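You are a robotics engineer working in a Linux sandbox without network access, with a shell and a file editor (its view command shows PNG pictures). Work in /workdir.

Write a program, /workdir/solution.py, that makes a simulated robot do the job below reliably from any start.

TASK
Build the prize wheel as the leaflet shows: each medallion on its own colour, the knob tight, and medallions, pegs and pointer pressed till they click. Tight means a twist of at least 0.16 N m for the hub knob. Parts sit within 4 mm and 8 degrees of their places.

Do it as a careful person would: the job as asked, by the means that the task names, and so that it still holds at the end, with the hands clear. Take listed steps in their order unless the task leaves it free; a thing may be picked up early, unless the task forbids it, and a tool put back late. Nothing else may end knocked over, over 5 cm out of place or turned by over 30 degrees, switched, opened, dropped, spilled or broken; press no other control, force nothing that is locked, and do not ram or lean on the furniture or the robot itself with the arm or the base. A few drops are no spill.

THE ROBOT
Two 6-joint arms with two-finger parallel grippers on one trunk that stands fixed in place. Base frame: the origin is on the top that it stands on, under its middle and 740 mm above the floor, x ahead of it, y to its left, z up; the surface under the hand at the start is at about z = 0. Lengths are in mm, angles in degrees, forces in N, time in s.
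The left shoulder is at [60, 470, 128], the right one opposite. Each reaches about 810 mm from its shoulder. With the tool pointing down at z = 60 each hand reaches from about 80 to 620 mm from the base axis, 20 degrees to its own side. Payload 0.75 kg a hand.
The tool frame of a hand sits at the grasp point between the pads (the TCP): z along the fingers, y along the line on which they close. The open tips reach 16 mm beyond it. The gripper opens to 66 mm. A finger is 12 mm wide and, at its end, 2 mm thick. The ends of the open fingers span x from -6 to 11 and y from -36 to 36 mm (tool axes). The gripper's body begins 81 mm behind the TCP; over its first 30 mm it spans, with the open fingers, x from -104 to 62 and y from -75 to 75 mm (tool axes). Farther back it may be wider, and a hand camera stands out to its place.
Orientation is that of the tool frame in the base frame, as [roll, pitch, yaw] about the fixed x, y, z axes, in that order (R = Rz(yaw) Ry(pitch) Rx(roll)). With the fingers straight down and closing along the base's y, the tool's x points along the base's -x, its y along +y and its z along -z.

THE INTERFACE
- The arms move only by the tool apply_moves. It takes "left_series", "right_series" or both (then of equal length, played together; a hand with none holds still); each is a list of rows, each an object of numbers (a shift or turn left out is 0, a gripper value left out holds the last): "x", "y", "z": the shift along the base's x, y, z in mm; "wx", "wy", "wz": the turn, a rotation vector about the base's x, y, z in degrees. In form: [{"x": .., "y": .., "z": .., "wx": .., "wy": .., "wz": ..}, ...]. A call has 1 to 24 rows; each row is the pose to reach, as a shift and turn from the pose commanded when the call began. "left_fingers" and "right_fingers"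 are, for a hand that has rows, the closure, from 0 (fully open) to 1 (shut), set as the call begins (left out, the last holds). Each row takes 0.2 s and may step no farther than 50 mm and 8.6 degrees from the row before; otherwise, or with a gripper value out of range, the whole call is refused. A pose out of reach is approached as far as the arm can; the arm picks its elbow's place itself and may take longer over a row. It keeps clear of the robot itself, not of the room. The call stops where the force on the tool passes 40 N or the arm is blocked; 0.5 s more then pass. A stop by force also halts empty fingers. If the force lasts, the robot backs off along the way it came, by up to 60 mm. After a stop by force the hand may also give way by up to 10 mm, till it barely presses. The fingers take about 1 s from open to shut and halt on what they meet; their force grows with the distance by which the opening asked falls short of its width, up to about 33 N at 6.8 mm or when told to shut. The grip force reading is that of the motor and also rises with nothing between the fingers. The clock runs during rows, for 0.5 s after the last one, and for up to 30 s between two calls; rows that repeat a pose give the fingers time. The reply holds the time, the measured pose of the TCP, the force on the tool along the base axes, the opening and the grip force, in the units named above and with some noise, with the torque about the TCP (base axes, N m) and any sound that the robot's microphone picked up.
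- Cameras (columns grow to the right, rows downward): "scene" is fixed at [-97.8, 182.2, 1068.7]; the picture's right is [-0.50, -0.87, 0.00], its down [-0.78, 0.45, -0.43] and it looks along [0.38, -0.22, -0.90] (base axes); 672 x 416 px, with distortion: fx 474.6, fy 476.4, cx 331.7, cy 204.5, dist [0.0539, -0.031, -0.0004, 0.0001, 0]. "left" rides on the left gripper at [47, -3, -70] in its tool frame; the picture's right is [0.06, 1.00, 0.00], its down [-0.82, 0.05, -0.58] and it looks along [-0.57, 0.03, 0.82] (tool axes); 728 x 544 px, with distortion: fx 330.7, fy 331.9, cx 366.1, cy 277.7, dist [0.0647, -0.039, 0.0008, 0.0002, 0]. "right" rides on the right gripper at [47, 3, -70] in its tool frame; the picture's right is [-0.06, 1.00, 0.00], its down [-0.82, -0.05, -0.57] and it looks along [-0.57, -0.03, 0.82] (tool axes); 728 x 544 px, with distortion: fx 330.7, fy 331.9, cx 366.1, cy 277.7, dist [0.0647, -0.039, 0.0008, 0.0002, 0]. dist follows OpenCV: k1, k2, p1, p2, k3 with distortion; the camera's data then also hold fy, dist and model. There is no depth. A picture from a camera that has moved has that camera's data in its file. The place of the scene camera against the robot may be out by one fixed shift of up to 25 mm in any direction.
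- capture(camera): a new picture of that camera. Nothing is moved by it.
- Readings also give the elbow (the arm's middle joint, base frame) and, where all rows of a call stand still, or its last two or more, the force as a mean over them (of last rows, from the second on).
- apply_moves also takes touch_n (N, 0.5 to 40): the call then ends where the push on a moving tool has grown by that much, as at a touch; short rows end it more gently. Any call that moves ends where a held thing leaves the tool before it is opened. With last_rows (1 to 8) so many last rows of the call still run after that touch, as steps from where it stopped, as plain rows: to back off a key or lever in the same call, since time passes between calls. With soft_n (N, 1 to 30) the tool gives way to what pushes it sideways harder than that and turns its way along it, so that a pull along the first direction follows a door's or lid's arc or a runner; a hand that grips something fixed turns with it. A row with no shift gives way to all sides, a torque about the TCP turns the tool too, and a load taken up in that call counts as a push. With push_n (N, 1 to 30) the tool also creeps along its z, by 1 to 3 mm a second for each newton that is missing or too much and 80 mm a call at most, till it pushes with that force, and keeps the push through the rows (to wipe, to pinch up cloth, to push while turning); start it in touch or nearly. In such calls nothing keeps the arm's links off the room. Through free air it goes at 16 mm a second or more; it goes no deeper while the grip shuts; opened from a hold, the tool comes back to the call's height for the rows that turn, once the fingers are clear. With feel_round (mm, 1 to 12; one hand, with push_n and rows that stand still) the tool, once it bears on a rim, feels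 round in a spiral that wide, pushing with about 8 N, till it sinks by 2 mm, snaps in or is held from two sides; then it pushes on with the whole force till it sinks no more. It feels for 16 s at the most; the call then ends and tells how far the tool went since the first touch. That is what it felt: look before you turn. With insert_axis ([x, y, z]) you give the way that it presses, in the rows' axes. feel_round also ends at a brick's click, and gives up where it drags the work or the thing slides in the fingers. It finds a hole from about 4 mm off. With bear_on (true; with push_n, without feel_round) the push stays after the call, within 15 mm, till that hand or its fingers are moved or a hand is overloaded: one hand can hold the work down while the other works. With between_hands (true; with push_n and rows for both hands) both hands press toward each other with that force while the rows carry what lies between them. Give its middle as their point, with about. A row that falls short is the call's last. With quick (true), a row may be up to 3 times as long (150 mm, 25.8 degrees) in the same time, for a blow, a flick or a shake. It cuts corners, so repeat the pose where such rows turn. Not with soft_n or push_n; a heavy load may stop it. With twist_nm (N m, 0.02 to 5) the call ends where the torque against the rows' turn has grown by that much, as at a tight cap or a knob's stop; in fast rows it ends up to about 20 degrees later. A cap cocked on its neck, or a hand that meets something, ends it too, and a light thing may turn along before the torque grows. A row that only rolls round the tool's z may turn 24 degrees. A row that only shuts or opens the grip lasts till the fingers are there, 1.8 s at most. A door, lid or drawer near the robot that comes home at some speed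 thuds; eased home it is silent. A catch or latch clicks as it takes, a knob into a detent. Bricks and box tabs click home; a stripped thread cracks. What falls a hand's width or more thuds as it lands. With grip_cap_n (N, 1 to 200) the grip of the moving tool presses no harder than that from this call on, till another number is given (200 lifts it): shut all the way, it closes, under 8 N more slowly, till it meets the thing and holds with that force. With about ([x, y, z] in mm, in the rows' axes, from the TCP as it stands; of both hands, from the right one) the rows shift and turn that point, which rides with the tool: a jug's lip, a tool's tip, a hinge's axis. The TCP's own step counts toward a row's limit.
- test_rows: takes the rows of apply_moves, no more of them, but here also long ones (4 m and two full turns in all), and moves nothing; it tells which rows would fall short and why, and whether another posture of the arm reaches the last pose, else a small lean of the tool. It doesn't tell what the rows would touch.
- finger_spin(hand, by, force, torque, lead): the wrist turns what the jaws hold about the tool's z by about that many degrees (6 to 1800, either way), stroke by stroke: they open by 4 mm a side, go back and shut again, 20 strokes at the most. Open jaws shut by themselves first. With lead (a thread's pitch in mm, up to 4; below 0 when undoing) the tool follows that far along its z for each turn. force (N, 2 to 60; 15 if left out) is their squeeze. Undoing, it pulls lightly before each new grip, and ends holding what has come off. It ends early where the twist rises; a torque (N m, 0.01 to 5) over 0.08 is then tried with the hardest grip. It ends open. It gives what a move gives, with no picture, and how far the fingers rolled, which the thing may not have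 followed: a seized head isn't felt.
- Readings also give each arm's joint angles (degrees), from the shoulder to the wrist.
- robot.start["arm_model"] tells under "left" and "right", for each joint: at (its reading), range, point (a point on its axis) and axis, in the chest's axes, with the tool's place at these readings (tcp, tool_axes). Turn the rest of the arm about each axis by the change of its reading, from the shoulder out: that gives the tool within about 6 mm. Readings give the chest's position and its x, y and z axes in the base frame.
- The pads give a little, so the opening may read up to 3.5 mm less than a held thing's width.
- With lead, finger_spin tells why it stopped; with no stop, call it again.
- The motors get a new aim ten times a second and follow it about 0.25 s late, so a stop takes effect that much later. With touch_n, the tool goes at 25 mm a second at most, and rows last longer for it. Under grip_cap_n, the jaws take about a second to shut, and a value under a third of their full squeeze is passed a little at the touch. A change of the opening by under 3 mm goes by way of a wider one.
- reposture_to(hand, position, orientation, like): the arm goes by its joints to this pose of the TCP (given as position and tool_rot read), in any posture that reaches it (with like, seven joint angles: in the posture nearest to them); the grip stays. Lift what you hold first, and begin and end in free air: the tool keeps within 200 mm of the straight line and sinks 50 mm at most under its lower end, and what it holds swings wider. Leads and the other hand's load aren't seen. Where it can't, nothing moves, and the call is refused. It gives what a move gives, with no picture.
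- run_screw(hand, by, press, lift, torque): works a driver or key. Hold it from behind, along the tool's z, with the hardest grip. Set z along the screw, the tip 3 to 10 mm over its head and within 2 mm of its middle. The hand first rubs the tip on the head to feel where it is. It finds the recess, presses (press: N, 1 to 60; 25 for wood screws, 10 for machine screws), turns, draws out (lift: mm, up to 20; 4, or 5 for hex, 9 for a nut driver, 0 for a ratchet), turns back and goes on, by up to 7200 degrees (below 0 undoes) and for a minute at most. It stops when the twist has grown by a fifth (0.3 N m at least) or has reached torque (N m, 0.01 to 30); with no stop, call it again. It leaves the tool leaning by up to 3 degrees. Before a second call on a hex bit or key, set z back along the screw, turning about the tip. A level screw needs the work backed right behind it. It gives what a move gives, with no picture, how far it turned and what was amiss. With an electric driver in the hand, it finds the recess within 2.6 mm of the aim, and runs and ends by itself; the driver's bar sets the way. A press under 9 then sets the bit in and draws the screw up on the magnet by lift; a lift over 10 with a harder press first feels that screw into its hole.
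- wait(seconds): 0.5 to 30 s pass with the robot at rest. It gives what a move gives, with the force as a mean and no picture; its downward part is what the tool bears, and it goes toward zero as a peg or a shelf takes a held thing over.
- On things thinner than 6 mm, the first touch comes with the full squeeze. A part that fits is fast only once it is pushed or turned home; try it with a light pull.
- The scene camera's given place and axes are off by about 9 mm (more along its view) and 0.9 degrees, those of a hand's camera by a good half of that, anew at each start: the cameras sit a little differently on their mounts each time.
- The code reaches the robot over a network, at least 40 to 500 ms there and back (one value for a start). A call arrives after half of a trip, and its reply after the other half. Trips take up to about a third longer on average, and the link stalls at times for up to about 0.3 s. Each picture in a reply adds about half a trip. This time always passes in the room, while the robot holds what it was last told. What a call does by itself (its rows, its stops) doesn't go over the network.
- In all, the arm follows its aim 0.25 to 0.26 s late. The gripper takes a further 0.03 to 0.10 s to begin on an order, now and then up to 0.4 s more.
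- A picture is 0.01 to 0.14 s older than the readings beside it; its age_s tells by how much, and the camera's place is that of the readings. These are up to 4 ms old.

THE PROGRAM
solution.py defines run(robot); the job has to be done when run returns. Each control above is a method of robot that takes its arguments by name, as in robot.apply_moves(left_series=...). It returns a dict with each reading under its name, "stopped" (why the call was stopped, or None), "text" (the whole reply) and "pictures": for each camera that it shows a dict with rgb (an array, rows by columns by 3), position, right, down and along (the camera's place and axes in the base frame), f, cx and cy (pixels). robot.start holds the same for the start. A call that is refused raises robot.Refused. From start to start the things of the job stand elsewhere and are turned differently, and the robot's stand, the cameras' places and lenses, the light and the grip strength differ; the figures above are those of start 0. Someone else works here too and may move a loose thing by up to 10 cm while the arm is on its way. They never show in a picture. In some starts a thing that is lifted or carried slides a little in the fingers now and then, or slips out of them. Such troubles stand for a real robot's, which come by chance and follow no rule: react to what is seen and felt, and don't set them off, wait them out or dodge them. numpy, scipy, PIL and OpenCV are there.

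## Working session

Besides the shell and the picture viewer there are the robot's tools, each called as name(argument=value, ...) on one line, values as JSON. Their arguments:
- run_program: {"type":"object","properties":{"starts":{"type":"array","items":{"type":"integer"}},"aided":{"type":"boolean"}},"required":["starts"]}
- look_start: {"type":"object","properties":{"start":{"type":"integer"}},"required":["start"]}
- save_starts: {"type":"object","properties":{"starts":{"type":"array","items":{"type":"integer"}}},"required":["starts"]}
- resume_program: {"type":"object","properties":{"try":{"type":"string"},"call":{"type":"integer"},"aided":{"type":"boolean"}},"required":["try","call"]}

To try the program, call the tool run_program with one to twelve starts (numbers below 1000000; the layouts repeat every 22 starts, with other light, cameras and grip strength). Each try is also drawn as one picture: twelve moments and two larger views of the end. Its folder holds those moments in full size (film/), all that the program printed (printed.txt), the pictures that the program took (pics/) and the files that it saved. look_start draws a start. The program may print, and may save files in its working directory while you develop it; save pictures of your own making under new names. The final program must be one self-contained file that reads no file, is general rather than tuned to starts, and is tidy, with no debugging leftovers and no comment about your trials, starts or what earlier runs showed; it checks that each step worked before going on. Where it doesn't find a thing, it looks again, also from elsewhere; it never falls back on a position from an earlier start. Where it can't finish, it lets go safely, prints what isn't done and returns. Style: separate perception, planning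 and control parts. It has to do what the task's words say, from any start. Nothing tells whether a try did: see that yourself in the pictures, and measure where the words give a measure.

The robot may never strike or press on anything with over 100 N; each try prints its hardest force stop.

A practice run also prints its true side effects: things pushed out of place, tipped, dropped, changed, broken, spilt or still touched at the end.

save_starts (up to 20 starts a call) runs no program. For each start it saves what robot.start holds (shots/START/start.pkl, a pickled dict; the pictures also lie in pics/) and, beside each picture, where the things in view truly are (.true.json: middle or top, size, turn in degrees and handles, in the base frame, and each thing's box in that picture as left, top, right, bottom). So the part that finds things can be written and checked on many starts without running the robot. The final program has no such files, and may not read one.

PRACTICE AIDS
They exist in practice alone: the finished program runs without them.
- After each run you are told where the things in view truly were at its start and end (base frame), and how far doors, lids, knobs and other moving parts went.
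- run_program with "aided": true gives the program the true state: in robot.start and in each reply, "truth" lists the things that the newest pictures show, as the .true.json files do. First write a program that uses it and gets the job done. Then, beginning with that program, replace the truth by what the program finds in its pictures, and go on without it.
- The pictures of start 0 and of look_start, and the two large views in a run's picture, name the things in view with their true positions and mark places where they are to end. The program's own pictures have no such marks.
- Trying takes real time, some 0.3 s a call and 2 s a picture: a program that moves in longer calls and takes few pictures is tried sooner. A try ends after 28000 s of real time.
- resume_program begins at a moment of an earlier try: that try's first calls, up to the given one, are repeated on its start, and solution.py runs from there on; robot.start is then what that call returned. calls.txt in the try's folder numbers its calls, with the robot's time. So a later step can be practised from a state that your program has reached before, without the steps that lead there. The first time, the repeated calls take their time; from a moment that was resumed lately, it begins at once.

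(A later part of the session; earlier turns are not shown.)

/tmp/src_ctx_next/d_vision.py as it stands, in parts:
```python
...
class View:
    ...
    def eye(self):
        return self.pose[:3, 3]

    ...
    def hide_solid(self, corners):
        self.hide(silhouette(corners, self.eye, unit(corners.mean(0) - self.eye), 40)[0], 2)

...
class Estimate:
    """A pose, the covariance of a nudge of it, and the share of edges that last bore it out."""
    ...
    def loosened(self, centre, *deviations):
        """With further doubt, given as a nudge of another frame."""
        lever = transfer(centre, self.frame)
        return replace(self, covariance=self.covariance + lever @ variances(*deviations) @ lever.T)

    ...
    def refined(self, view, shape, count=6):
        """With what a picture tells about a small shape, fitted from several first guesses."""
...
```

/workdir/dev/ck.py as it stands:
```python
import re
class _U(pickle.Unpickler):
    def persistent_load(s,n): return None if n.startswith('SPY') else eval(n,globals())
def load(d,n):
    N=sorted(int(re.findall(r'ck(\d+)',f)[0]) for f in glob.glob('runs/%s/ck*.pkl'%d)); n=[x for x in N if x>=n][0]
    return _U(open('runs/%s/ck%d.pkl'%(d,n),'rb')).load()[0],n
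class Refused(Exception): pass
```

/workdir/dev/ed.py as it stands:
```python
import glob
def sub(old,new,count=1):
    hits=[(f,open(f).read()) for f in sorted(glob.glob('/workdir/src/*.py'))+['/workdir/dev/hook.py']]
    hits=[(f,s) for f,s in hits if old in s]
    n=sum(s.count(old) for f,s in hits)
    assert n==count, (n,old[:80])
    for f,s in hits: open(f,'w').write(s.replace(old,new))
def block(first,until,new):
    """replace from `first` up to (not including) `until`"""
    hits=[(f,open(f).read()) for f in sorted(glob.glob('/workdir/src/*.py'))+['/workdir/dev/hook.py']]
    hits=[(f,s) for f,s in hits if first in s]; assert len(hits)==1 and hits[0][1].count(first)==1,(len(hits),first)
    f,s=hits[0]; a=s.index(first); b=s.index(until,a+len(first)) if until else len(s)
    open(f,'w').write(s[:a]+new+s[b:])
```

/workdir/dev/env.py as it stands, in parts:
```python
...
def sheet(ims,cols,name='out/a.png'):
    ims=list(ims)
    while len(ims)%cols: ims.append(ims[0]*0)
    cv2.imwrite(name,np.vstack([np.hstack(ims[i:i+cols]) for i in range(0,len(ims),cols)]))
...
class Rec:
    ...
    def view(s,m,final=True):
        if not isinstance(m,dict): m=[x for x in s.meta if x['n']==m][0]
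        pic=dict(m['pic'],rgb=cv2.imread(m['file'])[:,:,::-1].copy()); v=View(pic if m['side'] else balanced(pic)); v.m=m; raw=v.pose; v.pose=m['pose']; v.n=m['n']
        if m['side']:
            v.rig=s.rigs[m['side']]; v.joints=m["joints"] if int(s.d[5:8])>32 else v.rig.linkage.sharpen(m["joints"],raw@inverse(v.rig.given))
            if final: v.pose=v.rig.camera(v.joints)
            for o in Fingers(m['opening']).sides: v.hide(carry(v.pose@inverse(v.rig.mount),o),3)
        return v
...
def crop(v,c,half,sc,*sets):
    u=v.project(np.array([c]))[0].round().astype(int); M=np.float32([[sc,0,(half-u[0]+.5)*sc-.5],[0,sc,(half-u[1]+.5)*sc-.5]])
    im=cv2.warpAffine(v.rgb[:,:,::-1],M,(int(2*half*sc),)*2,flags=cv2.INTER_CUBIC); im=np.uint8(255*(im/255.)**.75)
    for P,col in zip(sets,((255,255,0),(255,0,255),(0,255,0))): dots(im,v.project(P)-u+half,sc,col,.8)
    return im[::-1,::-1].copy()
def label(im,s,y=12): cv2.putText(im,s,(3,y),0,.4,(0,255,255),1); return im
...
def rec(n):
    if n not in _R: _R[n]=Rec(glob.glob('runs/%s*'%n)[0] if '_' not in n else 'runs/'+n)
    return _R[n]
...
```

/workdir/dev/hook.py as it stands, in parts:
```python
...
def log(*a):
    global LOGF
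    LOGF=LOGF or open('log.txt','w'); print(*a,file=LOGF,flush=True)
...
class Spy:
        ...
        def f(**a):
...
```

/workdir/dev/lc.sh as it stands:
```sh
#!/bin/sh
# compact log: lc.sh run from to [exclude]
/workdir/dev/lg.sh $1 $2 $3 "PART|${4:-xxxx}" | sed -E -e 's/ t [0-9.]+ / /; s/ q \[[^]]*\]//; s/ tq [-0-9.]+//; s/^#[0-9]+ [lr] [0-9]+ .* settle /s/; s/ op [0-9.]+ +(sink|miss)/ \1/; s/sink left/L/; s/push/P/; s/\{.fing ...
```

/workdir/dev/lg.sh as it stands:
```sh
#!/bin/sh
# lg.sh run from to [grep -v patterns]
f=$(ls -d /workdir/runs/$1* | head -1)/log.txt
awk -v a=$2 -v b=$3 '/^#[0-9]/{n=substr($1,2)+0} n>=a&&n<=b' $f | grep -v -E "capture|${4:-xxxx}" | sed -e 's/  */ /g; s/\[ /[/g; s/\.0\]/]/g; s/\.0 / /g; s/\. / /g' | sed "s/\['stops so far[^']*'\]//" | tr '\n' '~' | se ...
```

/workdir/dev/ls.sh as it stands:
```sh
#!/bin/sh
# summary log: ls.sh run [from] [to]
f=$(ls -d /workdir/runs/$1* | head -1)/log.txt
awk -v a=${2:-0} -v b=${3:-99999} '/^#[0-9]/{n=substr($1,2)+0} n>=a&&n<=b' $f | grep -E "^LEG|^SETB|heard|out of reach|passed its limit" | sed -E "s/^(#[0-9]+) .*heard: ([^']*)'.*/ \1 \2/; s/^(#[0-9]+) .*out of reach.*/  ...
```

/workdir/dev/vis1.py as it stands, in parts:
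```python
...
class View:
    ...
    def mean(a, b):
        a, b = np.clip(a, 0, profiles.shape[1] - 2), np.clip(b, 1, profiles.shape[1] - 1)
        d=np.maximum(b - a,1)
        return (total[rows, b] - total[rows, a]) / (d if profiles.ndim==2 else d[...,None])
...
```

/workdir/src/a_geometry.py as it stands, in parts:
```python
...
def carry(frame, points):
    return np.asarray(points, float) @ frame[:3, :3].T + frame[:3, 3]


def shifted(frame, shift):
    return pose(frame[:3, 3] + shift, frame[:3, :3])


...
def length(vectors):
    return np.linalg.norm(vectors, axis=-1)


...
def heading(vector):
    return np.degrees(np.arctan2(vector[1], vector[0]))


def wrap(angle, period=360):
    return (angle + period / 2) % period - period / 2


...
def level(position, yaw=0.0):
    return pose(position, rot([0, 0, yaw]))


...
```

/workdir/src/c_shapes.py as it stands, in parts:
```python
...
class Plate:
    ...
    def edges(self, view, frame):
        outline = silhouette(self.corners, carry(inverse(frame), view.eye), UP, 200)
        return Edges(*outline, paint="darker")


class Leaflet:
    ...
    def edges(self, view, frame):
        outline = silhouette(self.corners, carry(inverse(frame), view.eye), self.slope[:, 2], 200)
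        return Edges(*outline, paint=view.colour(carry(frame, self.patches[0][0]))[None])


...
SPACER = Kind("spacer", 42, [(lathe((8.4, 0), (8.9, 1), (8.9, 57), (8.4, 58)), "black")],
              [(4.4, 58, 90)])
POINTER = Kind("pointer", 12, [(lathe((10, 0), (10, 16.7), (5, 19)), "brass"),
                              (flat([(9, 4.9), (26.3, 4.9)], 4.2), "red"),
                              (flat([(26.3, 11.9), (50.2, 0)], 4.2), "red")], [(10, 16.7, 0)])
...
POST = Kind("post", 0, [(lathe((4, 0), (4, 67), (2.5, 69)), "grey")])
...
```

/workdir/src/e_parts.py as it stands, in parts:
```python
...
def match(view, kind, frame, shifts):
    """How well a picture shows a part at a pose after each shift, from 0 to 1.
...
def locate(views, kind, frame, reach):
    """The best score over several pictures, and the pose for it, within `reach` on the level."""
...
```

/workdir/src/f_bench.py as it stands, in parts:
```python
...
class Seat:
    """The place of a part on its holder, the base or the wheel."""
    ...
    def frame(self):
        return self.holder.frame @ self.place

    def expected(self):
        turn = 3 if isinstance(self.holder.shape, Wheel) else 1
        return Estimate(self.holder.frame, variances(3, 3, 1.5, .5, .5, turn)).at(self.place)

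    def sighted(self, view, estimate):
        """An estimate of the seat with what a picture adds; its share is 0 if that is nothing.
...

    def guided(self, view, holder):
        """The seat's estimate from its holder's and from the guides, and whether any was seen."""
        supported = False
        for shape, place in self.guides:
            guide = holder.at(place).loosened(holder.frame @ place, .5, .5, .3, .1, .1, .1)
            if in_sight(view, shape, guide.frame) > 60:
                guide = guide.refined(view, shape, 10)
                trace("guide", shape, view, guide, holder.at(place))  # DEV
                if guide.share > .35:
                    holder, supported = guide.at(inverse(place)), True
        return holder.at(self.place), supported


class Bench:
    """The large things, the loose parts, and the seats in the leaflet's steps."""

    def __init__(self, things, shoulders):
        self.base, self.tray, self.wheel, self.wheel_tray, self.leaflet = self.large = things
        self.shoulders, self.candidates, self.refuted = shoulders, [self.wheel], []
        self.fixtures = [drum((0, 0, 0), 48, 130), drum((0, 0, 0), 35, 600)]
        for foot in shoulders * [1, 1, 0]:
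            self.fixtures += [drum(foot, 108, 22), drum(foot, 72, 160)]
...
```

View /workdir/runs/054_start225/film.png

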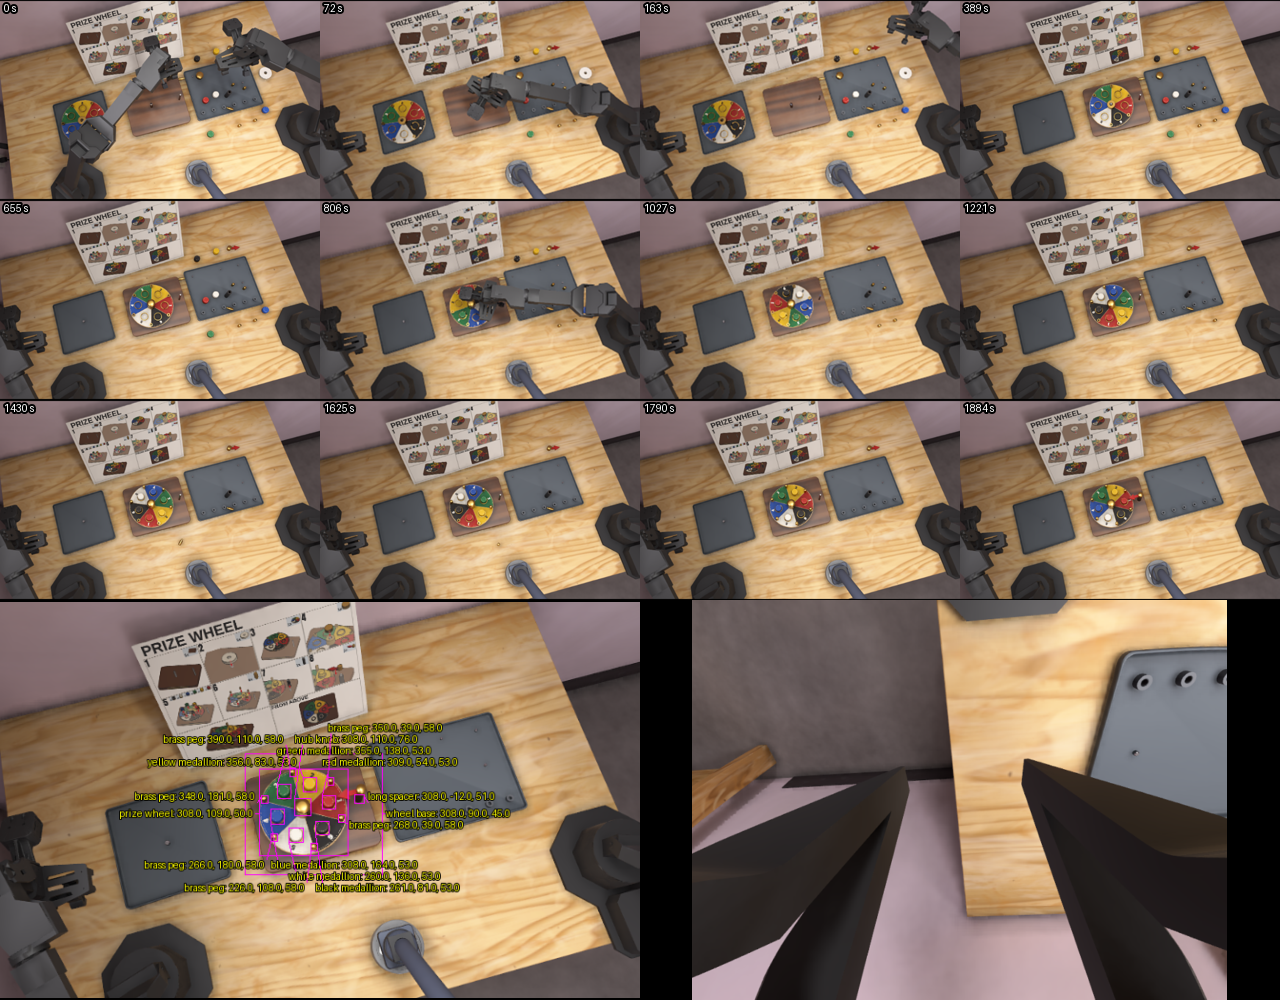

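```bash
cd /workdir && cat > dev/an61.py <<'EOF'
exec(open('dev/env.py').read())
exec(open('dev/ck.py').read())
ims=[]
for d in sorted(sum((glob.glob('runs/%s_*'%a) for a in sys.argv[1:]),[])):
    d=d[5:]; R=rec(d); m=[m for m in R.meta if not m['side']][-1]; v=R.view(m); job,n=load(d,m['n']); s=job.bench.seats[-1]
    sc=[locate([v],POINTER,s.frame@level((0,0,0),a),4) for a in range(-20,21)]
    b=int(np.argmax([x[0] for x in sc]))
    e=Estimate(sc[b][1],np.eye(6)/100).loosened(s.frame,2,2,.5,.3,.3,10).refined(v,POINTER,10)
    a=wrap(heading(e.frame[:,0])-heading(s.frame[:,0]))
    print(d,b-20,'%.2f'%sc[b][0],'fit %.1f'%a,'%.2f'%e.share)
    ims.append(label(crop(v,carry(s.frame,[30,0,0]),30,4,carry(shifted(s.frame,e.frame[:3,3]-s.frame[:3,3]),[[x,0,4] for x in (55,65,75)])),d[4:]))
sheet(ims,5)
EOF
python3 dev/an61.py 053 054
```

```text
053_start103 6 0.72 fit 4.7 0.76
053_start108 7 0.72 fit 4.6 0.77
053_start120 2 0.73 fit 4.9 0.76
053_start131 -7 0.66 fit -10.3 0.69
053_start142 8 0.73 fit 7.9 0.75
053_start153 -3 0.68 fit -0.7 0.76
053_start2 -3 0.72 fit -1.0 0.77
053_start37 7 0.75 fit 5.5 0.77
053_start559 -3 0.72 fit -0.5 0.74
053_start6 -2 0.81 fit -1.2 0.81
054_start220 -5 0.74 fit 0.8 0.77
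054_start221 1 0.73 fit 3.3 0.78
054_start223 -1 0.81 fit 0.6 0.81
054_start224 -4 0.70 fit 4.4 0.77
054_start225 -1 0.75 fit 0.3 0.76
054_start227 10 0.76 fit 5.3 0.74
054_start228 2 0.74 fit 2.5 0.77
054_start231 10 0.71 fit 4.0 0.75
054_start232 4 0.74 fit 2.7 0.76
054_start241 0 0.69 fit -1.8 0.75
```

View /workdir/out/a.png

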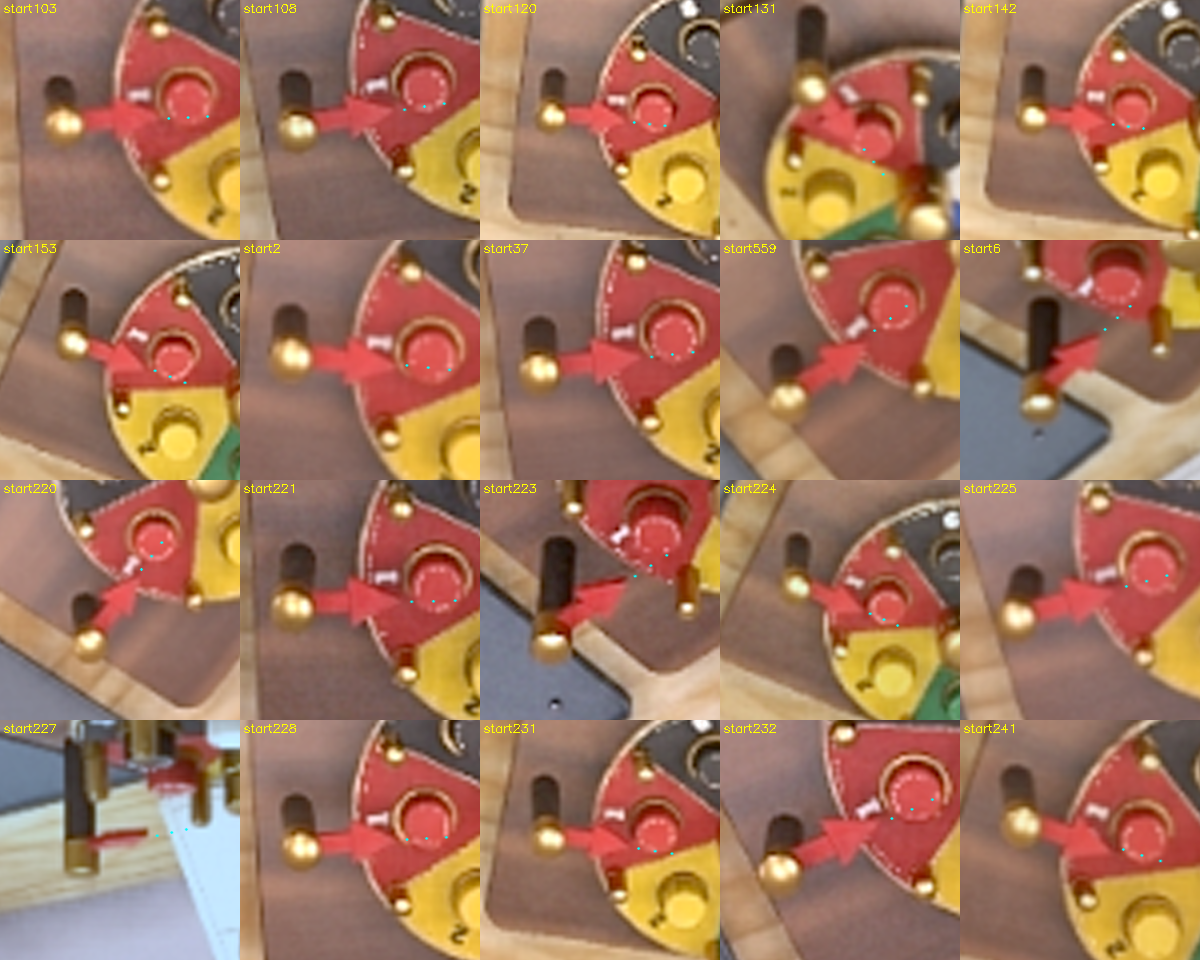

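```bash
cd /workdir && cat > /tmp/pt.py <<'EOF'
import pickle,glob,sys,numpy as np
for d in sorted(sum((glob.glob('/workdir/runs/%s_*'%a) for a in sys.argv[1:]),[])):
    try: V=pickle.load(open(d+'/log.pkl','rb'))['views']
    except Exception: continue
    out=[]
    for m in V:
        P=[t for t in m['truth'] or [] if 'pointer' in t['name']]
        if P and P[0]['centre'][2]>80: out.append('%d/%d z%d yaw %d t%d'%(m['n'],V[-1]['n'],P[0]['centre'][2],P[0]['yaw'],P[0]['tilt']))
    if out: print(d.split('/')[-1],out[-3:])
EOF
python3 /tmp/pt.py '03?' '04?' '05?'; dev/lc.sh 054_start225 905 940 sight | cut -c1-200
```

```text
041_start38 ['795/795 z90 yaw -89 t0']
041_start43 ['796/804 z107 yaw -89 t1']
#905 r 2 [310.6 -14.3 76.8] f [1.3 1.9 2.1] op 16.7 
#906 r 4 F0.39} [311.4 -13.1 76.9] f [3.5 6.3 1.5] op 39.7 
#907 r 4 go
 CONFIRM 0.68 [-0.2 0.2 0.5 -0.1 -0.1 0] ERR [0 2.1 -0.4] tilt 0/0
CHECKPOINT 908 pointer real 2026 cpu 206
LEG #908 pointer [482.6 -296.3 9.5] up 1 cost 0.3 ('right', 10, 105) op 42 42 seat [307.8 -10.4 80] turn 0
#909 r 21 go
#911 r 12 go s[0.8 -0.3 -0.4]
 EXAM 0.68 0.80 [2.7 0.3 -2 0.4 0.1 -6.3] 
#914 r 5 go s[0 0.1 -0.3]
 CLOSER 0.76 [0.5 0.2 -0.3 -0.2 0.2 -0.1] 
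#917 r 1 F1.0} [484.8 -300.9 22.8] f [-2.7 -2.3 0.2] op 18.8 
#918 r 2 [485.2 -300.6 23] f [-3.2 -1.1 0.6] op 18.8 
#919 r 4 go
#920 r 24 [344.7 -43 143.4] f [-9 -13.2 -4.1] op 18.8 
#921 r 4 go s[-0.5 1.4 -1.4]
 HOLD 0.78 [-0.1 -0.2 -0.4 0.6 1.2] 0.78 [-0 -0.2 -0.4 0.9 1.3]  guide spacer 0.73 [-0.3 -0 -1.2] LINE way [5.7 0 -30] target [307.6 -10.6 78.8] sh 0.73
#924 r 3 go s[1.2 -0.8 2.7] s[1.3 -0.1 0.4] s[0.1 -0.2 -0.4]
 HOLD 0.79 [0.1 -0.2 -0.5 0.7 1.5] 0.79 [0.1 -0.2 -0.4 0.9 1.7]  guide spacer 0.76 [-0.3 -0.2 -0.1] LINE way [-0.4 -0 0.3] target [307.4 -10.7 78.7] sh 0.76 L 23.7 P -3.1
#929 r 4 [308.1 -16.3 114.8] f [-4.6 -7.2 0.3] L 14.7 P 0.3
#930 r 4 [308.2 -16.3 109] f [-8.4 -13.5 -1.6] L 8.8 P 0.2
#931 r 4 [308.4 -15.8 108] f [1.4 -0.4 7.1] op 18.8 ['heard: snap'] L 7.8 P 2.6
#932 r 1 [308.6 -15.9 108] f [1.1 1.7 -1.2] op 18.8 
#933 r 4 F0.36} [308.5 -15.9 108.1] f [1 1.9 -1] op 41.8 
#934 r 4 go
#935 r 24 [271.9 -491.7 265.6] f [4.8 0.2 4] op 41.8 
#936 r 4 go
CHECKPOINT 937 end real 2074 cpu 210
```

```bash
cd /workdir && dev/lc.sh 053_start131 951 979 sight | cut -c1-200 | grep -v "go *$"; grep -E "^#(9[67][0-9]) capture" runs/053_start131/log.txt | tr '\n' ' '; grep -E "^#(11[01][0-9]) capture" runs/053_start142/log.txt | tr '\n' ' ';  dev/lc.sh 054_start224 745 822 sight | sed -E 's/ s\[[^]]*\]//g' | grep -v "^#[0-9]* [lr] [0-9]* go *$" | cut -c1-220 | head -60
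```

```text
 CONFIRM 0.70 [0.3 -0.8 0.7 -0.6 -0.1 -0] ERR [2 3.7 -0.2] tilt 0/0
CHECKPOINT 951 pointer real 2145 cpu 205
LEG #951 pointer [-7.4 -143.3 9.5] up 1 cost 0.5 ('right', 20, 300) op 42 42 seat [215.9 -15.7 80] turn 0
#954 r 19 go s[0.2 -1.7 -2.1]
 EXAM 0.77 0.80 [-0.1 0.4 0 0.2 0.2 -6.6] 
#957 r 5 go s[-0.2 0.9 -0.4]
 CLOSER 0.76 [-0.1 0.1 0.8 -0.1 0 -0] 
#960 r 1 F1.0} [-0.9 -145.5 27.1] f [0.4 -0.6 -0.1] op 19.1 
#961 r 2 [-0.9 -145.4 27.2] f [-0.3 -1 -0.7] op 19.1 
#963 r 20 go s[0.9 -0.3 -1]
 HOLD 0.59 [-1.1 0 -0.7 -0 0.8] 0.59 [-0.9 0.1 -0.9 -0.1 1.2]  guide spacer 0.53 [0.3 -1.5 -0.9] LINE way [-1 -1.1 -31.7] target [216.1 -17.2 79.1] sh 0.53
#966 r 3 go s[-0.2 -0.2 1.8]
 HOLD 0.58 [-1 0.1 -0.7 -0.2 0.6] 0.58 [-1 0.1 -0.8 -0.2 0.7]  guide spacer 0.54 [0.3 0.6 -0.1] LINE way [0.5 0.8 -1.9] target [216.4 -16.6 79] sh 0.54 s[-0.6 1.8 0.1] s[-0.4 -0.5 0.5]
 HOLD 0.59 [-1 0.1 -0.8 -0.1 0.5] 0.59 [-0.9 0.1 -0.9 -0.1 0.7]  guide spacer 0.56 [-0 -0.1 -0.3] LINE way [0.4 0.5 -0.9] target [216.4 -16.6 78.7] sh 0.56 L 24.9 P -3.7
#972 r 4 [219.3 -23 109.8] f [0.4 -0.9 3.7] L 13.5 P -0.1
#973 r 4 [219.2 -23.3 104.7] f [-1.3 -6.4 1.7] L 8.4 P -0.3
#974 r 4 [219.2 -23.1 103.7] f [-4 -9.8 5.8] op 19.1 ['heard: snap'] L 7.3 P 2.2
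#975 r 1 [219.3 -23.1 103.7] f [-0.7 1 -1] op 19.1 
#976 r 4 F0.36} [219.1 -23 103.8] f [-1.2 -0.4 -0.6] op 42.1 
CHECKPOINT 979 end real 2199 cpu 212
#965 capture right #968 capture right #971 capture right #979 capture scene #1104 capture right #1110 capture right #1118 capture scene s[0.8 -0.8 -1.2]
 HOLD 0.74 [-0.1 0.2 -0.3 -0 -0.1] 0.74 [-0 0.2 -0.4 -0.1 -0.2] ERR [-1.7 -2.6 0.2] tilt 0/0 guide post 0.67 [0.6 -0.7 -0] LINE way [1.1 1.2 -0.1] target [357.4 -60.8 21.1] sh 0.67
 HOLD 0.74 [-0.1 0.2 -0.2 -0.1 -0.1] 0.74 [-0.1 0.2 -0.4 -0.1 -0.3] ERR [-1.6 -2.2 0.2] tilt 0/0 guide post 0.67 [0.3 -0.6 -0] LINE way [0 -0.3 -0.1] target [357.4 -60.7 21] sh 0.67 L 16.1 P -4.3
#752 r 4 [356.6 -53.9 143.2] f [-2.6 -3.3 5.6] L 9.4 P 2.3
#753 r 4 [356.9 -53.4 143] f [-4.2 -5.9 7] L 9.2 P 3.2
#754 r 4 [357.4 -52.8 143] f [-1.1 -2 9] L 9.2 P 3.6
#755 r 2 [357.2 -52.5 143.2] f [0.7 1.7 -0.5] op 16.5 
 HOLD 0.75 [0.6 0.1 -0.7 0 1] 0.75 [0.7 0.1 -0.8 -0 0.8] ERR [-2 -2.2 -0] tilt 0/1 guide post 0.67 [0.7 -0.7 -0.1] LINE way [-1.3 -1.8 -8.9] target [357.2 -60.8 21.1] sh 0.67
 HOLD 0.73 [0.9 0 -0.7 0.1 1.2] 0.74 [0.9 0 -0.9 0 1.1] ERR [-2.3 -2.8 -0.1] tilt 0/0 guide post 0.66 [0.4 -0.7 -0] LINE way [-0.2 0.6 0.2] target [357.4 -60.7 21.1] sh 0.66 L 15.8 P -4.2
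#763 r 4 [357 -55 143.1] f [-6.6 -8.6 3.7] L 9.3 P 1.5
#764 r 4 [357.9 -53.3 142.8] f [-5.4 -7.9 7.2] L 9 P 3.5
#765 r 4 [358.2 -52.5 142.7] f [-3.1 -5.3 9.2] L 8.9 P 4.8
#766 r 2 [358.1 -52.3 143] f [-1.3 -2.6 -0.8] op 16.5 
 HOLD 0.73 [2.2 0 -1.4 0.1 3.5] 0.73 [2.3 0 -1.5 0 3.4] ERR [-1.9 -2.7 -0.2] tilt 2/3 guide post 0.66 [0.5 -0.6 0] LINE way [-4.1 -2.3 -10.6] target [357.1 -60.6 21.2] sh 0.66
 HOLD 0.73 [2.5 0 -1.5 0.1 3.7] 0.74 [2.6 0 -1.7 0 3.6] ERR [-1.8 -3 -0.8] tilt 0/0 guide post 0.67 [0.5 -0.7 -0] LINE way [1 0.7 -0.3] target [357.7 -60.6 20.9] sh 0.67
 HOLD 0.74 [2.5 0 -1.5 0.1 3.7] 0.74 [2.6 0 -1.7 0.1 3.7] ERR [-1.9 -2.9 -0.4] tilt 0/0 guide post 0.67 [0.4 -0.7 -0] LINE way [0.2 0.5 0.4] target [357.7 -60.6 21] sh 0.67 L 15.6 P -4.5
#779 r 4 [355.6 -55.7 142.9] f [-4.1 -6.6 4.5] L 9.1 P 1.9
#780 r 4 [356.4 -54.4 142.9] f [-5.4 -6.3 8] L 9.1 P 4.3
#781 r 4 [357.1 -53 142.3] f [-4.3 -5.9 9.4] L 8.6 P 4.4
#782 r 4 [357.6 -52.3 142] f [-4.5 -6.1 10.9] L 8.3 P 5.5
#783 r 4 [357.9 -51.9 141.9] f [-3.7 -5.2 11.2] L 8.2 P 5.8
#784 r 2 [358.3 -51.3 142.1] f [2.4 4.5 0.7] op 16.5 
 HOLD 0.72 [5.8 0.1 -3.4 -0 9.3] 0.72 [5.9 0.2 -3.4 0 9.8] ERR [-1.5 -2.3 -0.4] tilt 5/7 guide post 0.71 [0.5 -0.9 -0.3] LINE way [-0 0.1 -9.8] target [357.1 -61.2 20.9] sh 0.71
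 HOLD 0.69 [5.9 0.1 -3.5 0 9.5] 0.70 [6 0.1 -3.3 0 10.1] ERR [-1.9 -2.2 -0.7] tilt 0/1 guide post 0.70 [0.1 -0.4 0] LINE way [-0.2 0 0.7] target [357.2 -61.7 21] sh 0.70 L 15.3 P -4.3
#791 r 4 [355.7 -55.7 142.8] f [-4.1 -5 4.8] L 9.1 P 2.1
#792 r 4 [356.7 -54.2 142.8] f [-3.2 -4.4 7.9] L 9.1 P 3.9
#793 r 4 [357.8 -52.3 142.6] f [-4.8 -5.6 9.5] L 9 P 5.3
#794 r 4 [358.5 -51.1 141.9] f [-2.3 -4 11.3] L 8.3 P 6.1
#795 r 4 [358.9 -50.6 141.7] f [-2.4 -5 12] L 8.1 P 6.7
#796 r 3 [358.9 -50.1 142.2] f [-0.9 0.1 0.1] op 16.5 
 HOLD 0.61 [8.1 0.1 -3.5 -0 11.1] 0.72 [9.2 0.1 -5.8 0 16.2] ERR [-1.8 -2.9 -1.5] tilt 1/6 guide post 0.63 [-0.1 -0.3 -0.1]
SETBACK #799 the spacer does not go in 
LEG #799 spacer [498 -57.7 29.4] up 1 cost 0.4 ('right', 20, 0) op 40 40 seat [356.9 -61.1 22] turn 0
 HOLD 0.70 [-0.3 0.3 0.2 -0.1 -0.6] 0.70 [-0.3 0.3 0.2 -0 -0.7] ERR [-2.3 -2.1 -0.9] tilt 14/15 guide post 0.76 [-0.2 -0.2 -0.2] LINE way [0.8 4.4 -34.2] target [356.2 -63.4 20.9] sh 0.76
 HOLD 0.75 [-0 0.4 0 -0.1 -0.2] 0.74 [-0 0.4 0.1 -0.1 -0.2] ERR [-2 -1.3 -0.1] tilt 0/1 guide post 0.67 [0.1 0.1 -0] LINE way [0.5 0.2 -0] target [356.4 -63.3 20.9] sh 0.67 L 16 P -4.4
#809 r 4 [354.8 -62.7 136.9] f [-3.7 -3.4 0.8] L 4.5 P -0.7
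#810 r 4 [355 -62.3 130.9] f [-5.4 -5.2 -1.2] L -1.4 P -1.1
#812 r 4 [355.4 -63.5 72.5] f [-3.8 -3.2 7] L 2.2 P 1.6
#813 r 4 [355.5 -63.5 72.5] f [-5.6 -5.9 9.4] L 2.2 P 2.9
#814 r 4 [355.8 -63.1 72.5] f [-2.9 -2.2 10.9] L 2.2 P 3.5
#815 r 2 [355.8 -63.2 72.6] f [1.5 0.2 -0.6] op 16.5 
#816 r 4 F0.39} [355.9 -63.4 72.5] f [0.1 -0.4 -0.5] op 39.7 
 CONFIRM 0.65 [0.9 0.1 0.8 0.1 -0.2 -0] ERR [-0.9 -2.3 -0.3] tilt 0/0
CHECKPOINT 818 pointer real 2049 cpu 151
LEG #818 pointer [193.5 -451.9 9.5] up 1 cost 0.7 ('right', -20, 240) op 42 42 seat [356.2 -63.3 80] turn 0
```

```bash
cd /workdir && dev/lc.sh 054_start224 738 746 | cut -c1-420;  dev/lc.sh 054_start224 800 806 | cut -c1-420; grep -n "POST" src/c_shapes.py; cat > /tmp/v1.py <<'EOF'
exec(open('dev/env.py').read())
R=rec('054_start224'); ims=[]
for n,tag,name,fr,sh in R.D['fits']:
    if name=='post' and (n<752 or n>799):
        v=R.view(n,False); e=POST.edges(v,fr)
        ims.append(label(crop(v,carry(fr,[0,0,45]),110,1.8,carry(fr,e.points)[::2]),str(n)))
sheet(ims,3)
EOF
python3 /tmp/v1.py; sed -n '/^class Estimate/,/^class HandRig/p' src/d_vision.py; grep -n "^WOBBLE" src/*.py
```

```text
#738 r 2 [495.8 -51 52.7] f [-6.4 -7.7 -0.6] op 16.7 
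#739 r 4 go
#740 r 5 go s[-0.3 -0.7 -1.6]
 HOLD 0.76 [-0.3 0.3 -0.2 -0.1 -0.4] 0.76 [-0.3 0.3 -0.4 -0.1 -0.5] ERR [-1.7 -2.8 -0.1] tilt 0/0 sight Plate doubt 5.1 m 68 sh 0.70 [-0.7 5.2 -1.6 -0.5 -0.4 -0] guide post 0.65 [1.3 -1 -0.4] LINE way [-0.1 2.9 -30] target [356.9 -60.9 20.9] sh 0.65
#743 r 3 go s[-0.8 1.6 0.3] s[0.8 -0.8 -1.2] s[-0.2 -1.4 0.1]
#800 r 3 go s[1 0.8 0.7]
 HOLD 0.70 [-0.3 0.3 0.2 -0.1 -0.6] 0.70 [-0.3 0.3 0.2 -0 -0.7] ERR [-2.3 -2.1 -0.9] tilt 14/15 sight Plate doubt 5.1 m 63 sh 0.73 [0.3 -2.2 -1 -0 0 -0.5] guide post 0.76 [-0.2 -0.2 -0.2] LINE way [0.8 4.4 -34.2] target [356.2 -63.4 20.9] sh 0.76
#803 r 4 go s[-1.3 -0.9 -0.2] s[0.5 0.8 0.8] s[-0.5 -0.8 -1.2]
21:AXLE_AT, POST_AT = pose([-20, 0, 22]), pose([102, 0, 22])  # on the base
250:POST = Kind("post", 0, [(lathe((4, 0), (4, 67), (2.5, 69)), "grey")])
254:             [drum(AXLE_AT[:3, 3], 6, 52), drum(POST_AT[:3, 3], 4, 69)])
class Estimate:
    """A pose, the covariance of a nudge of it, and the share of edges that last bore it out."""
    frame: np.ndarray
    covariance: np.ndarray
    share: float = 0.0

    def at(self, place):
        """The estimate of a frame that is fixed to this one."""
        lever = transfer(np.eye(4), place)
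        return Estimate(self.frame @ place, lever @ self.covariance @ lever.T, self.share)

    def loosened(self, centre, *deviations):
        """With further doubt, given as a nudge of another frame."""
        lever = transfer(centre, self.frame)
        return replace(self, covariance=self.covariance + lever @ variances(*deviations) @ lever.T)

    def updated(self, fit):
        information = np.linalg.inv(self.covariance) + fit.information
        return Estimate(fit.frame, np.linalg.inv(information), fit.share)

    def refined(self, view, shape, count=6):
        """With what a picture tells about a small shape, fitted from several first guesses."""
        root = np.linalg.cholesky(self.covariance)
        tries = np.vstack([np.zeros(6), np.random.default_rng(0).normal(0, 1, (count - 1, 6))])
        fits = [align(view, shape, self.frame, self.covariance, (7, 4, 3, 2),
                      self.frame @ nudge(root @ draw)) for draw in tries]
        return self.updated(max(fits, key=lambda fit: fit.matched - np.sum(
            np.linalg.solve(root, offset(self.frame, fit.frame)) ** 2) / 2))


# =============================================================================================
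# Perception, second part: where the cameras and the large things truly are.
# =============================================================================================

WOBBLE = (.4, .4, .4, .1, .1, .1)  # how far a calibrated camera's pose errs from picture to picture


class SceneRig:
    """The fixed camera. Its unknowns are a nudge of its given pose."""

    def __init__(self, view):
        self.given = view.pose
        self.values, self.deviations = np.zeros(6), np.array([15, 15, 20, .8, .8, .8])

    def camera(self, joints):
        return self.given @ nudge(self.values)

    def sensitivity(self, joints):
        return np.eye(6)


class HandRig:
src/d_vision.py:254:WOBBLE = (.4, .4, .4, .1, .1, .1)  # how far a calibrated camera's pose errs from picture to picture
```

View /workdir/out/a.png

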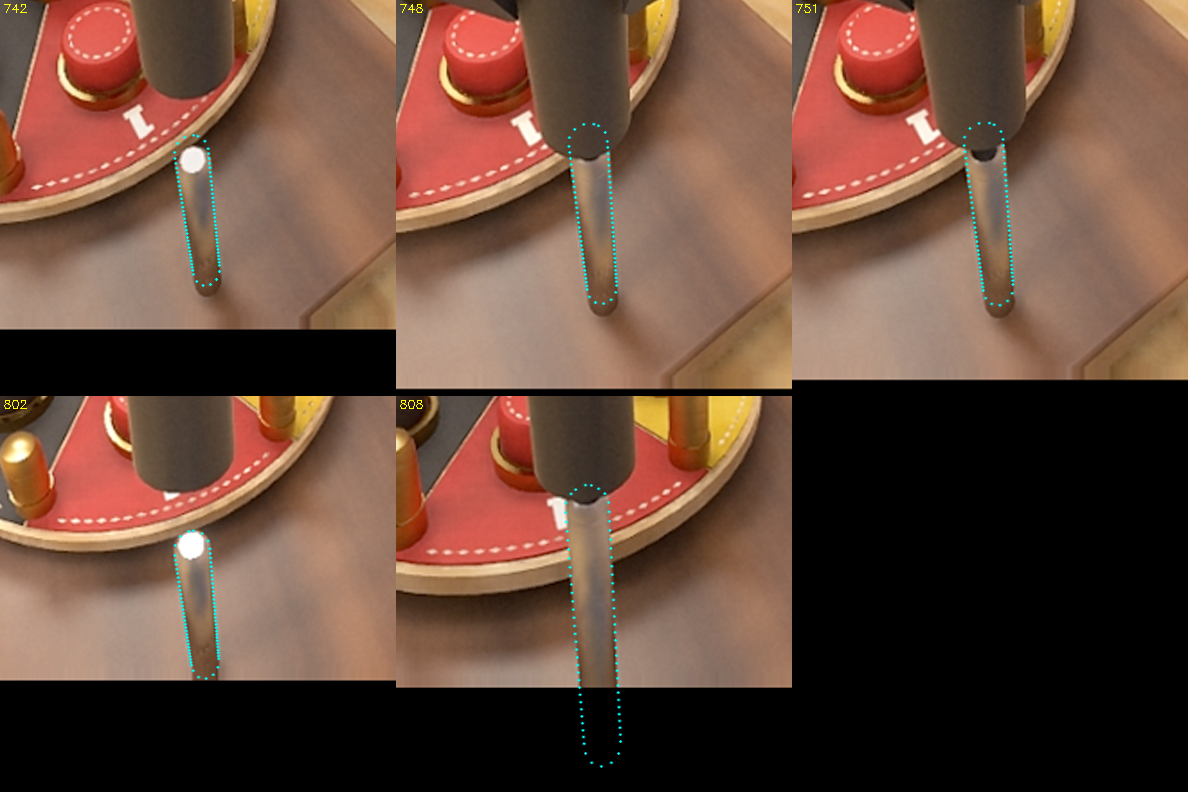

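```bash
cd /workdir && cat > dev/an62.py <<'EOF'
exec(open('dev/env.py').read())
exec(open('dev/ck.py').read())
src=open('src/f_bench.py').read()
import textwrap
g=textwrap.dedent(src[src.index('    def guided'):src.index('class Bench')])
rows=[]
for d in sorted(glob.glob('runs/05[34]_*')):
    d=d[5:]; R=rec(d); F=R.D['fits']
    n=[f[0] for f in F if f[2]=='post'][0]; held=[f for f in F if f[0]==n and f[1]=='seated'][0][3]
    conf=[f for f in F if f[1]=='confirm' and f[2]=='spacer'][-1][3]
    ck=[int(l.split()[1]) for l in open('runs/%s/log.txt'%d) if l.startswith('CHECKPOINT') and 'spacer' in l][0]
    job,_=load(d,ck); s=job.bench.seats[-2]; v=R.view(n,False); v.hide_solid(carry(held,SPACER.corners))
    row=[]
    for cr,lo in (([],.5),([(3,69,90)],.5),([],1),([(3,69,90)],1),([(3.2,69,90)],1.5)):
        POST.creases=cr; exec(g.replace('.5, .5, .3','%g, %g, .3'%(lo,lo))); Seat.guided=guided
        t=s.sighted(v,s.expected()); e=carry(t.frame,[0,0,69])-carry(conf,[0,0,69]); row.append((length(e[:2]),t.share))
    print(d[4:].ljust(9),' | '.join('%.1f %.2f'%r for r in row)); rows.append(row)
print(np.mean(rows,0).T)
EOF
python3 dev/an62.py
```

```text
start103  1.0 0.62 | 0.9 0.64 | 1.3 0.63 | 1.1 0.65 | 1.1 0.64
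start108  0.6 0.66 | 0.5 0.69 | 0.4 0.69 | 0.4 0.71 | 0.5 0.71
start120  0.9 0.60 | 0.8 0.62 | 1.1 0.60 | 0.9 0.63 | 1.0 0.62
start131  0.2 0.67 | 0.1 0.70 | 0.3 0.69 | 0.3 0.71 | 0.4 0.71
start142  0.7 0.67 | 0.7 0.69 | 0.4 0.68 | 0.5 0.69 | 0.5 0.69
start153  0.5 0.67 | 0.3 0.72 | 0.4 0.71 | 0.4 0.73 | 0.5 0.73
start2    0.4 0.67 | 0.4 0.70 | 0.6 0.69 | 0.6 0.70 | 0.6 0.70
start37   1.1 0.63 | 1.2 0.66 | 1.3 0.64 | 1.3 0.66 | 1.3 0.66
start559  1.2 0.55 | 1.2 0.58 | 1.4 0.56 | 1.4 0.59 | 1.5 0.59
start6    1.2 0.61 | 1.2 0.63 | 1.3 0.60 | 1.2 0.63 | 1.2 0.63
start220  1.4 0.57 | 1.6 0.59 | 1.4 0.57 | 1.6 0.59 | 1.6 0.60
start221  0.9 0.66 | 0.9 0.68 | 0.8 0.66 | 0.9 0.69 | 0.9 0.69
start223  0.3 0.64 | 0.4 0.67 | 0.5 0.65 | 0.5 0.67 | 0.6 0.67
start224  2.9 0.65 | 1.4 0.71 | 1.2 0.73 | 1.1 0.74 | 1.1 0.74
start225  0.5 0.58 | 0.5 0.61 | 0.6 0.59 | 0.6 0.62 | 0.7 0.62
start227  0.3 0.66 | 0.2 0.69 | 0.2 0.67 | 0.2 0.69 | 0.3 0.69
start228  0.8 0.65 | 0.8 0.67 | 0.8 0.65 | 0.8 0.67 | 0.8 0.67
start231  0.4 0.65 | 0.3 0.68 | 0.3 0.66 | 0.2 0.68 | 0.2 0.68
start232  0.8 0.61 | 0.9 0.64 | 1.0 0.61 | 1.1 0.64 | 1.1 0.64
start241  0.9 0.61 | 1.1 0.65 | 1.3 0.63 | 1.4 0.66 | 1.4 0.66
[[0.86 0.77 0.83 0.83 0.86]
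 [0.63 0.66 0.65 0.67 0.67]]
```

```bash
cd /workdir && cat > /tmp/e6.py <<'EOF'
exec(open('/workdir/dev/ed.py').read())
sub('''(2.5, 69)), "grey")])''','''(2.5, 69)), "grey")], [(3, 69, 90)])''')
sub('''.loosened(holder.frame @ place, .5, .5, .3,''','''.loosened(holder.frame @ place, .7, .7, .3,''')
EOF
python3 /tmp/e6.py; grep -h -o "heard: [^']*" runs/*/log.txt | sed 's/[0-9.]\+/N/g' | sort | uniq -c | sort -rn | head; cat > /tmp/tq.py <<'EOF'
import glob,re
for f in sorted(glob.glob('/workdir/runs/05[34]*/log.txt')):
    L=open(f).read().split('CHECKPOINT'); L=[x for x in L if x.split()[1]=='knob'][-1].split('\n'); out=[]
    for l in L:
        m=re.match(r'#\d+ [lr] (\d+) (\{.*\})? t .* tq (\S+) op (\S+)(.*)',l)
        if m and 29<float(m[4])<33:
            if m[2] and 'wist' in m[2]: out.append('T%s%s'%(m[3],'!' if 'stopped' in m[5] else ''))
            elif m[2]: out.append('| g'+m[3])
            else: out.append(m[3])
    print(f.split('/')[-2][9:],' '.join(out).replace('0.','.')[-125:])
EOF
python3 /tmp/tq.py; dev/ls.sh 054_start225 620 800 | cut -c1-150
```

```text
    493 heard: snap
     37 heard: pop
      4 heard: thud
      1 heard: thud, thud, thud
103 T.15 T.2 .08 | g.05 .04 T.16 T.2 .02 | g.07 .07 T.12 T.15 .05 | g.02 .01 T.15 T.15 .07 | g.04 .0 T-.22! -.25 | g-.07 -.08 .61
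108 13 T.18 .12 | g-.04 -.03 T.16 T.09 .07 | g.01 .01 T.17 T.15 .08 | g.07 .01 T.12 T.12 .11 | g-.05 .0 T-.42! -.4 | g.04 .03 .41
120 | g-.03 .01 T.18 T.1 .03 | g.01 .02 T.15 T.18 .13 | g-.03 .01 T.15 T.17 .05 | g-.12 -.08 T-.47! -.47 | g-.03 -.06 .16 .35 .43
131 19 .06 | g.05 .07 T.16 T.16 .07 | g-.14 -.13 T.14 T.13 -.05 | g-.12 -.12 T.12 T.13 -.02 | g.14 .07 T-.14! -.17 | g.04 .02 .46
142 12 | g.0 .01 T.13 T.15 .1 | g.02 .03 T.15 T.13 -.08 | g.02 -.01 T.23 T.13 .09 | g.05 .05 T-.41! -.42 | g-.02 -.02 .31 .16 .42
153 g.05 .04 T.12 T.16 -.02 | g-.13 -.17 T.15 T.17 -.2 | g.04 .02 T.12 T.19 .13 | g.04 .07 T-.44! -.38 | g.01 .05 .26 .17 .38 .42
2 .15 T.13 -.04 | g.06 .08 T.15 T.18 .07 | g.01 .03 T.2 T.13 .13 | g.01 .03 T.15 T.13 .14 | g.06 .03 T-.14! -.18 | g.05 .06 .39
37 .15 T.13 .1 | g.01 .01 T.15 T.12 .04 | g.01 .02 T.2 T.13 .06 | g-.03 .01 T.17 T.15 .15 | g.01 .04 T-.42! -.43 | g-.01 .04 .43
559  | g.04 .07 T.14 T.13 .1 | g.02 .03 T.13 T.16 .1 | g.1 .09 T.14 T.09 .03 | g.09 .09 T-.13! -.13 | g.03 -.04 .2 .19 .1 .29 .58
6 1 T.13 -.07 | g.05 .01 T.1 T.14 .09 | g.02 .02 T.16 T.16 .07 | g.07 .08 T.13 T.15 .06 | g-.03 -.04 T-.37! -.37 | g.01 .05 .41
220 .06 | g.09 .02 T.19 T.14 .03 | g.07 .04 T.24 T.15 .07 | g.05 .06 T.15 T.16 .06 | g.03 .03 T-.3! -.29 | g.05 .04 .3 .21 .34 .4
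221 T.11 T.1 .03 | g.06 .01 T.08 T.16 .08 | g.04 .05 T.11 T.17 -.02 | g.08 .07 T.11 T.13 .08 | g-.05 .0 T-.14! -.18 | g.04 .0 .46
223 T.15 .02 | g-.04 -.07 T.17 T.11 .05 | g.03 .08 T.17 T.14 .0 | g-.04 .01 T.09 T.07 -.01 | g-.03 .02 T-.42! -.4 | g.05 -.02 .46
224 -.09 | g.1 .11 T.12 T.16 -.07 | g.03 .12 T.17 T.07 .04 | g.01 .03 T.15 T.13 .08 | g.05 .02 T-.38! -.35 | g.05 .06 .08 .08 .38
225  T.18 .04 | g.01 .08 T.09 T.18 .01 | g-.02 .01 T.2 T.13 -.14 | g.02 .0 T.18 T.12 .04 | g-.13 -.13 T-.24! -.23 | g.02 -.01 .75
227 -.12 T.18 T.1 .08 | g.0 -.01 T.13 T.12 .09 | g-.01 -.05 T.13 T.1 .05 | g-.04 .01 T-.39! -.34 | g-.04 -.03 .32 .24 .13 .37 .39
228 1 T.11 .0 | g.04 .04 T.14 T.12 .03 | g.09 .04 T.13 T.1 .05 | g-.01 .04 T-.37! -.31 | g.09 .05 .33 .33 .24 .31 .23 .15 .17 .42
231 T.16 .07 | g-.01 -.01 T.14 T.15 .03 | g-.04 -.01 T.19 T.14 .03 | g.01 .01 T.08 T.13 .03 | g.05 .06 T-.38! -.41 | g.03 .07 .37
232 6 .1 T.13 T.13 -.11 | g.02 .05 T.12 T.1 .06 | g.07 .05 T.13 T.1 -.14 | g-.01 -.04 T-.39! -.3 | g-.05 -.04 .23 .14 .27 .37 .47
241 8 T.16 .03 | g.09 .03 T.16 T.14 -.1 | g.12 .11 T.09 T.1 .08 | g.07 .06 T.14 T.13 -.11 | g.02 .07 T-.17! -.23 | g.03 .0 .2 .54
 #638 snap
#641 peg [400 -45 6] up 0 cost 5 (r 80, 0) stage 0 [95 -15 5]
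SETBACK #658 the peg has swivelled in the hand 
#660 peg [399 -45 4] up -0 cost 7 (r 80, 0) stage 0 [110 0 5]
#669 peg [110 15 6] up 0 cost 5 (l -40, 0) stage 1 [125 45 0]
SETBACK #675 the peg lies otherwise than it seemed to 
#677 peg [109 23 4] up 0 cost 10 (l 50, 0) stage 1 [110 -15 0]
SETBACK #697 the peg has swivelled in the hand 
#699 peg [109 26 3] up 0 cost 11 (l 50, 0) stage 0 [117 58 5]
#735 peg [134 32 5] up 0 cost 8 (l 100, 0) stage 0 [117 58 5]
#760 peg [125 45 6] up 0 cost 4 (r -40, 0) stage 1 [125 45 0]
SETBACK #766 the peg lies otherwise than it seemed to 
#768 peg [113 42 7] up -0 cost 5 (r -40, 0) stage 1 [125 45 0]
#794 peg [125 45 15] up 1 cost 0 (r 20, 0) seat [225 101 43]
```

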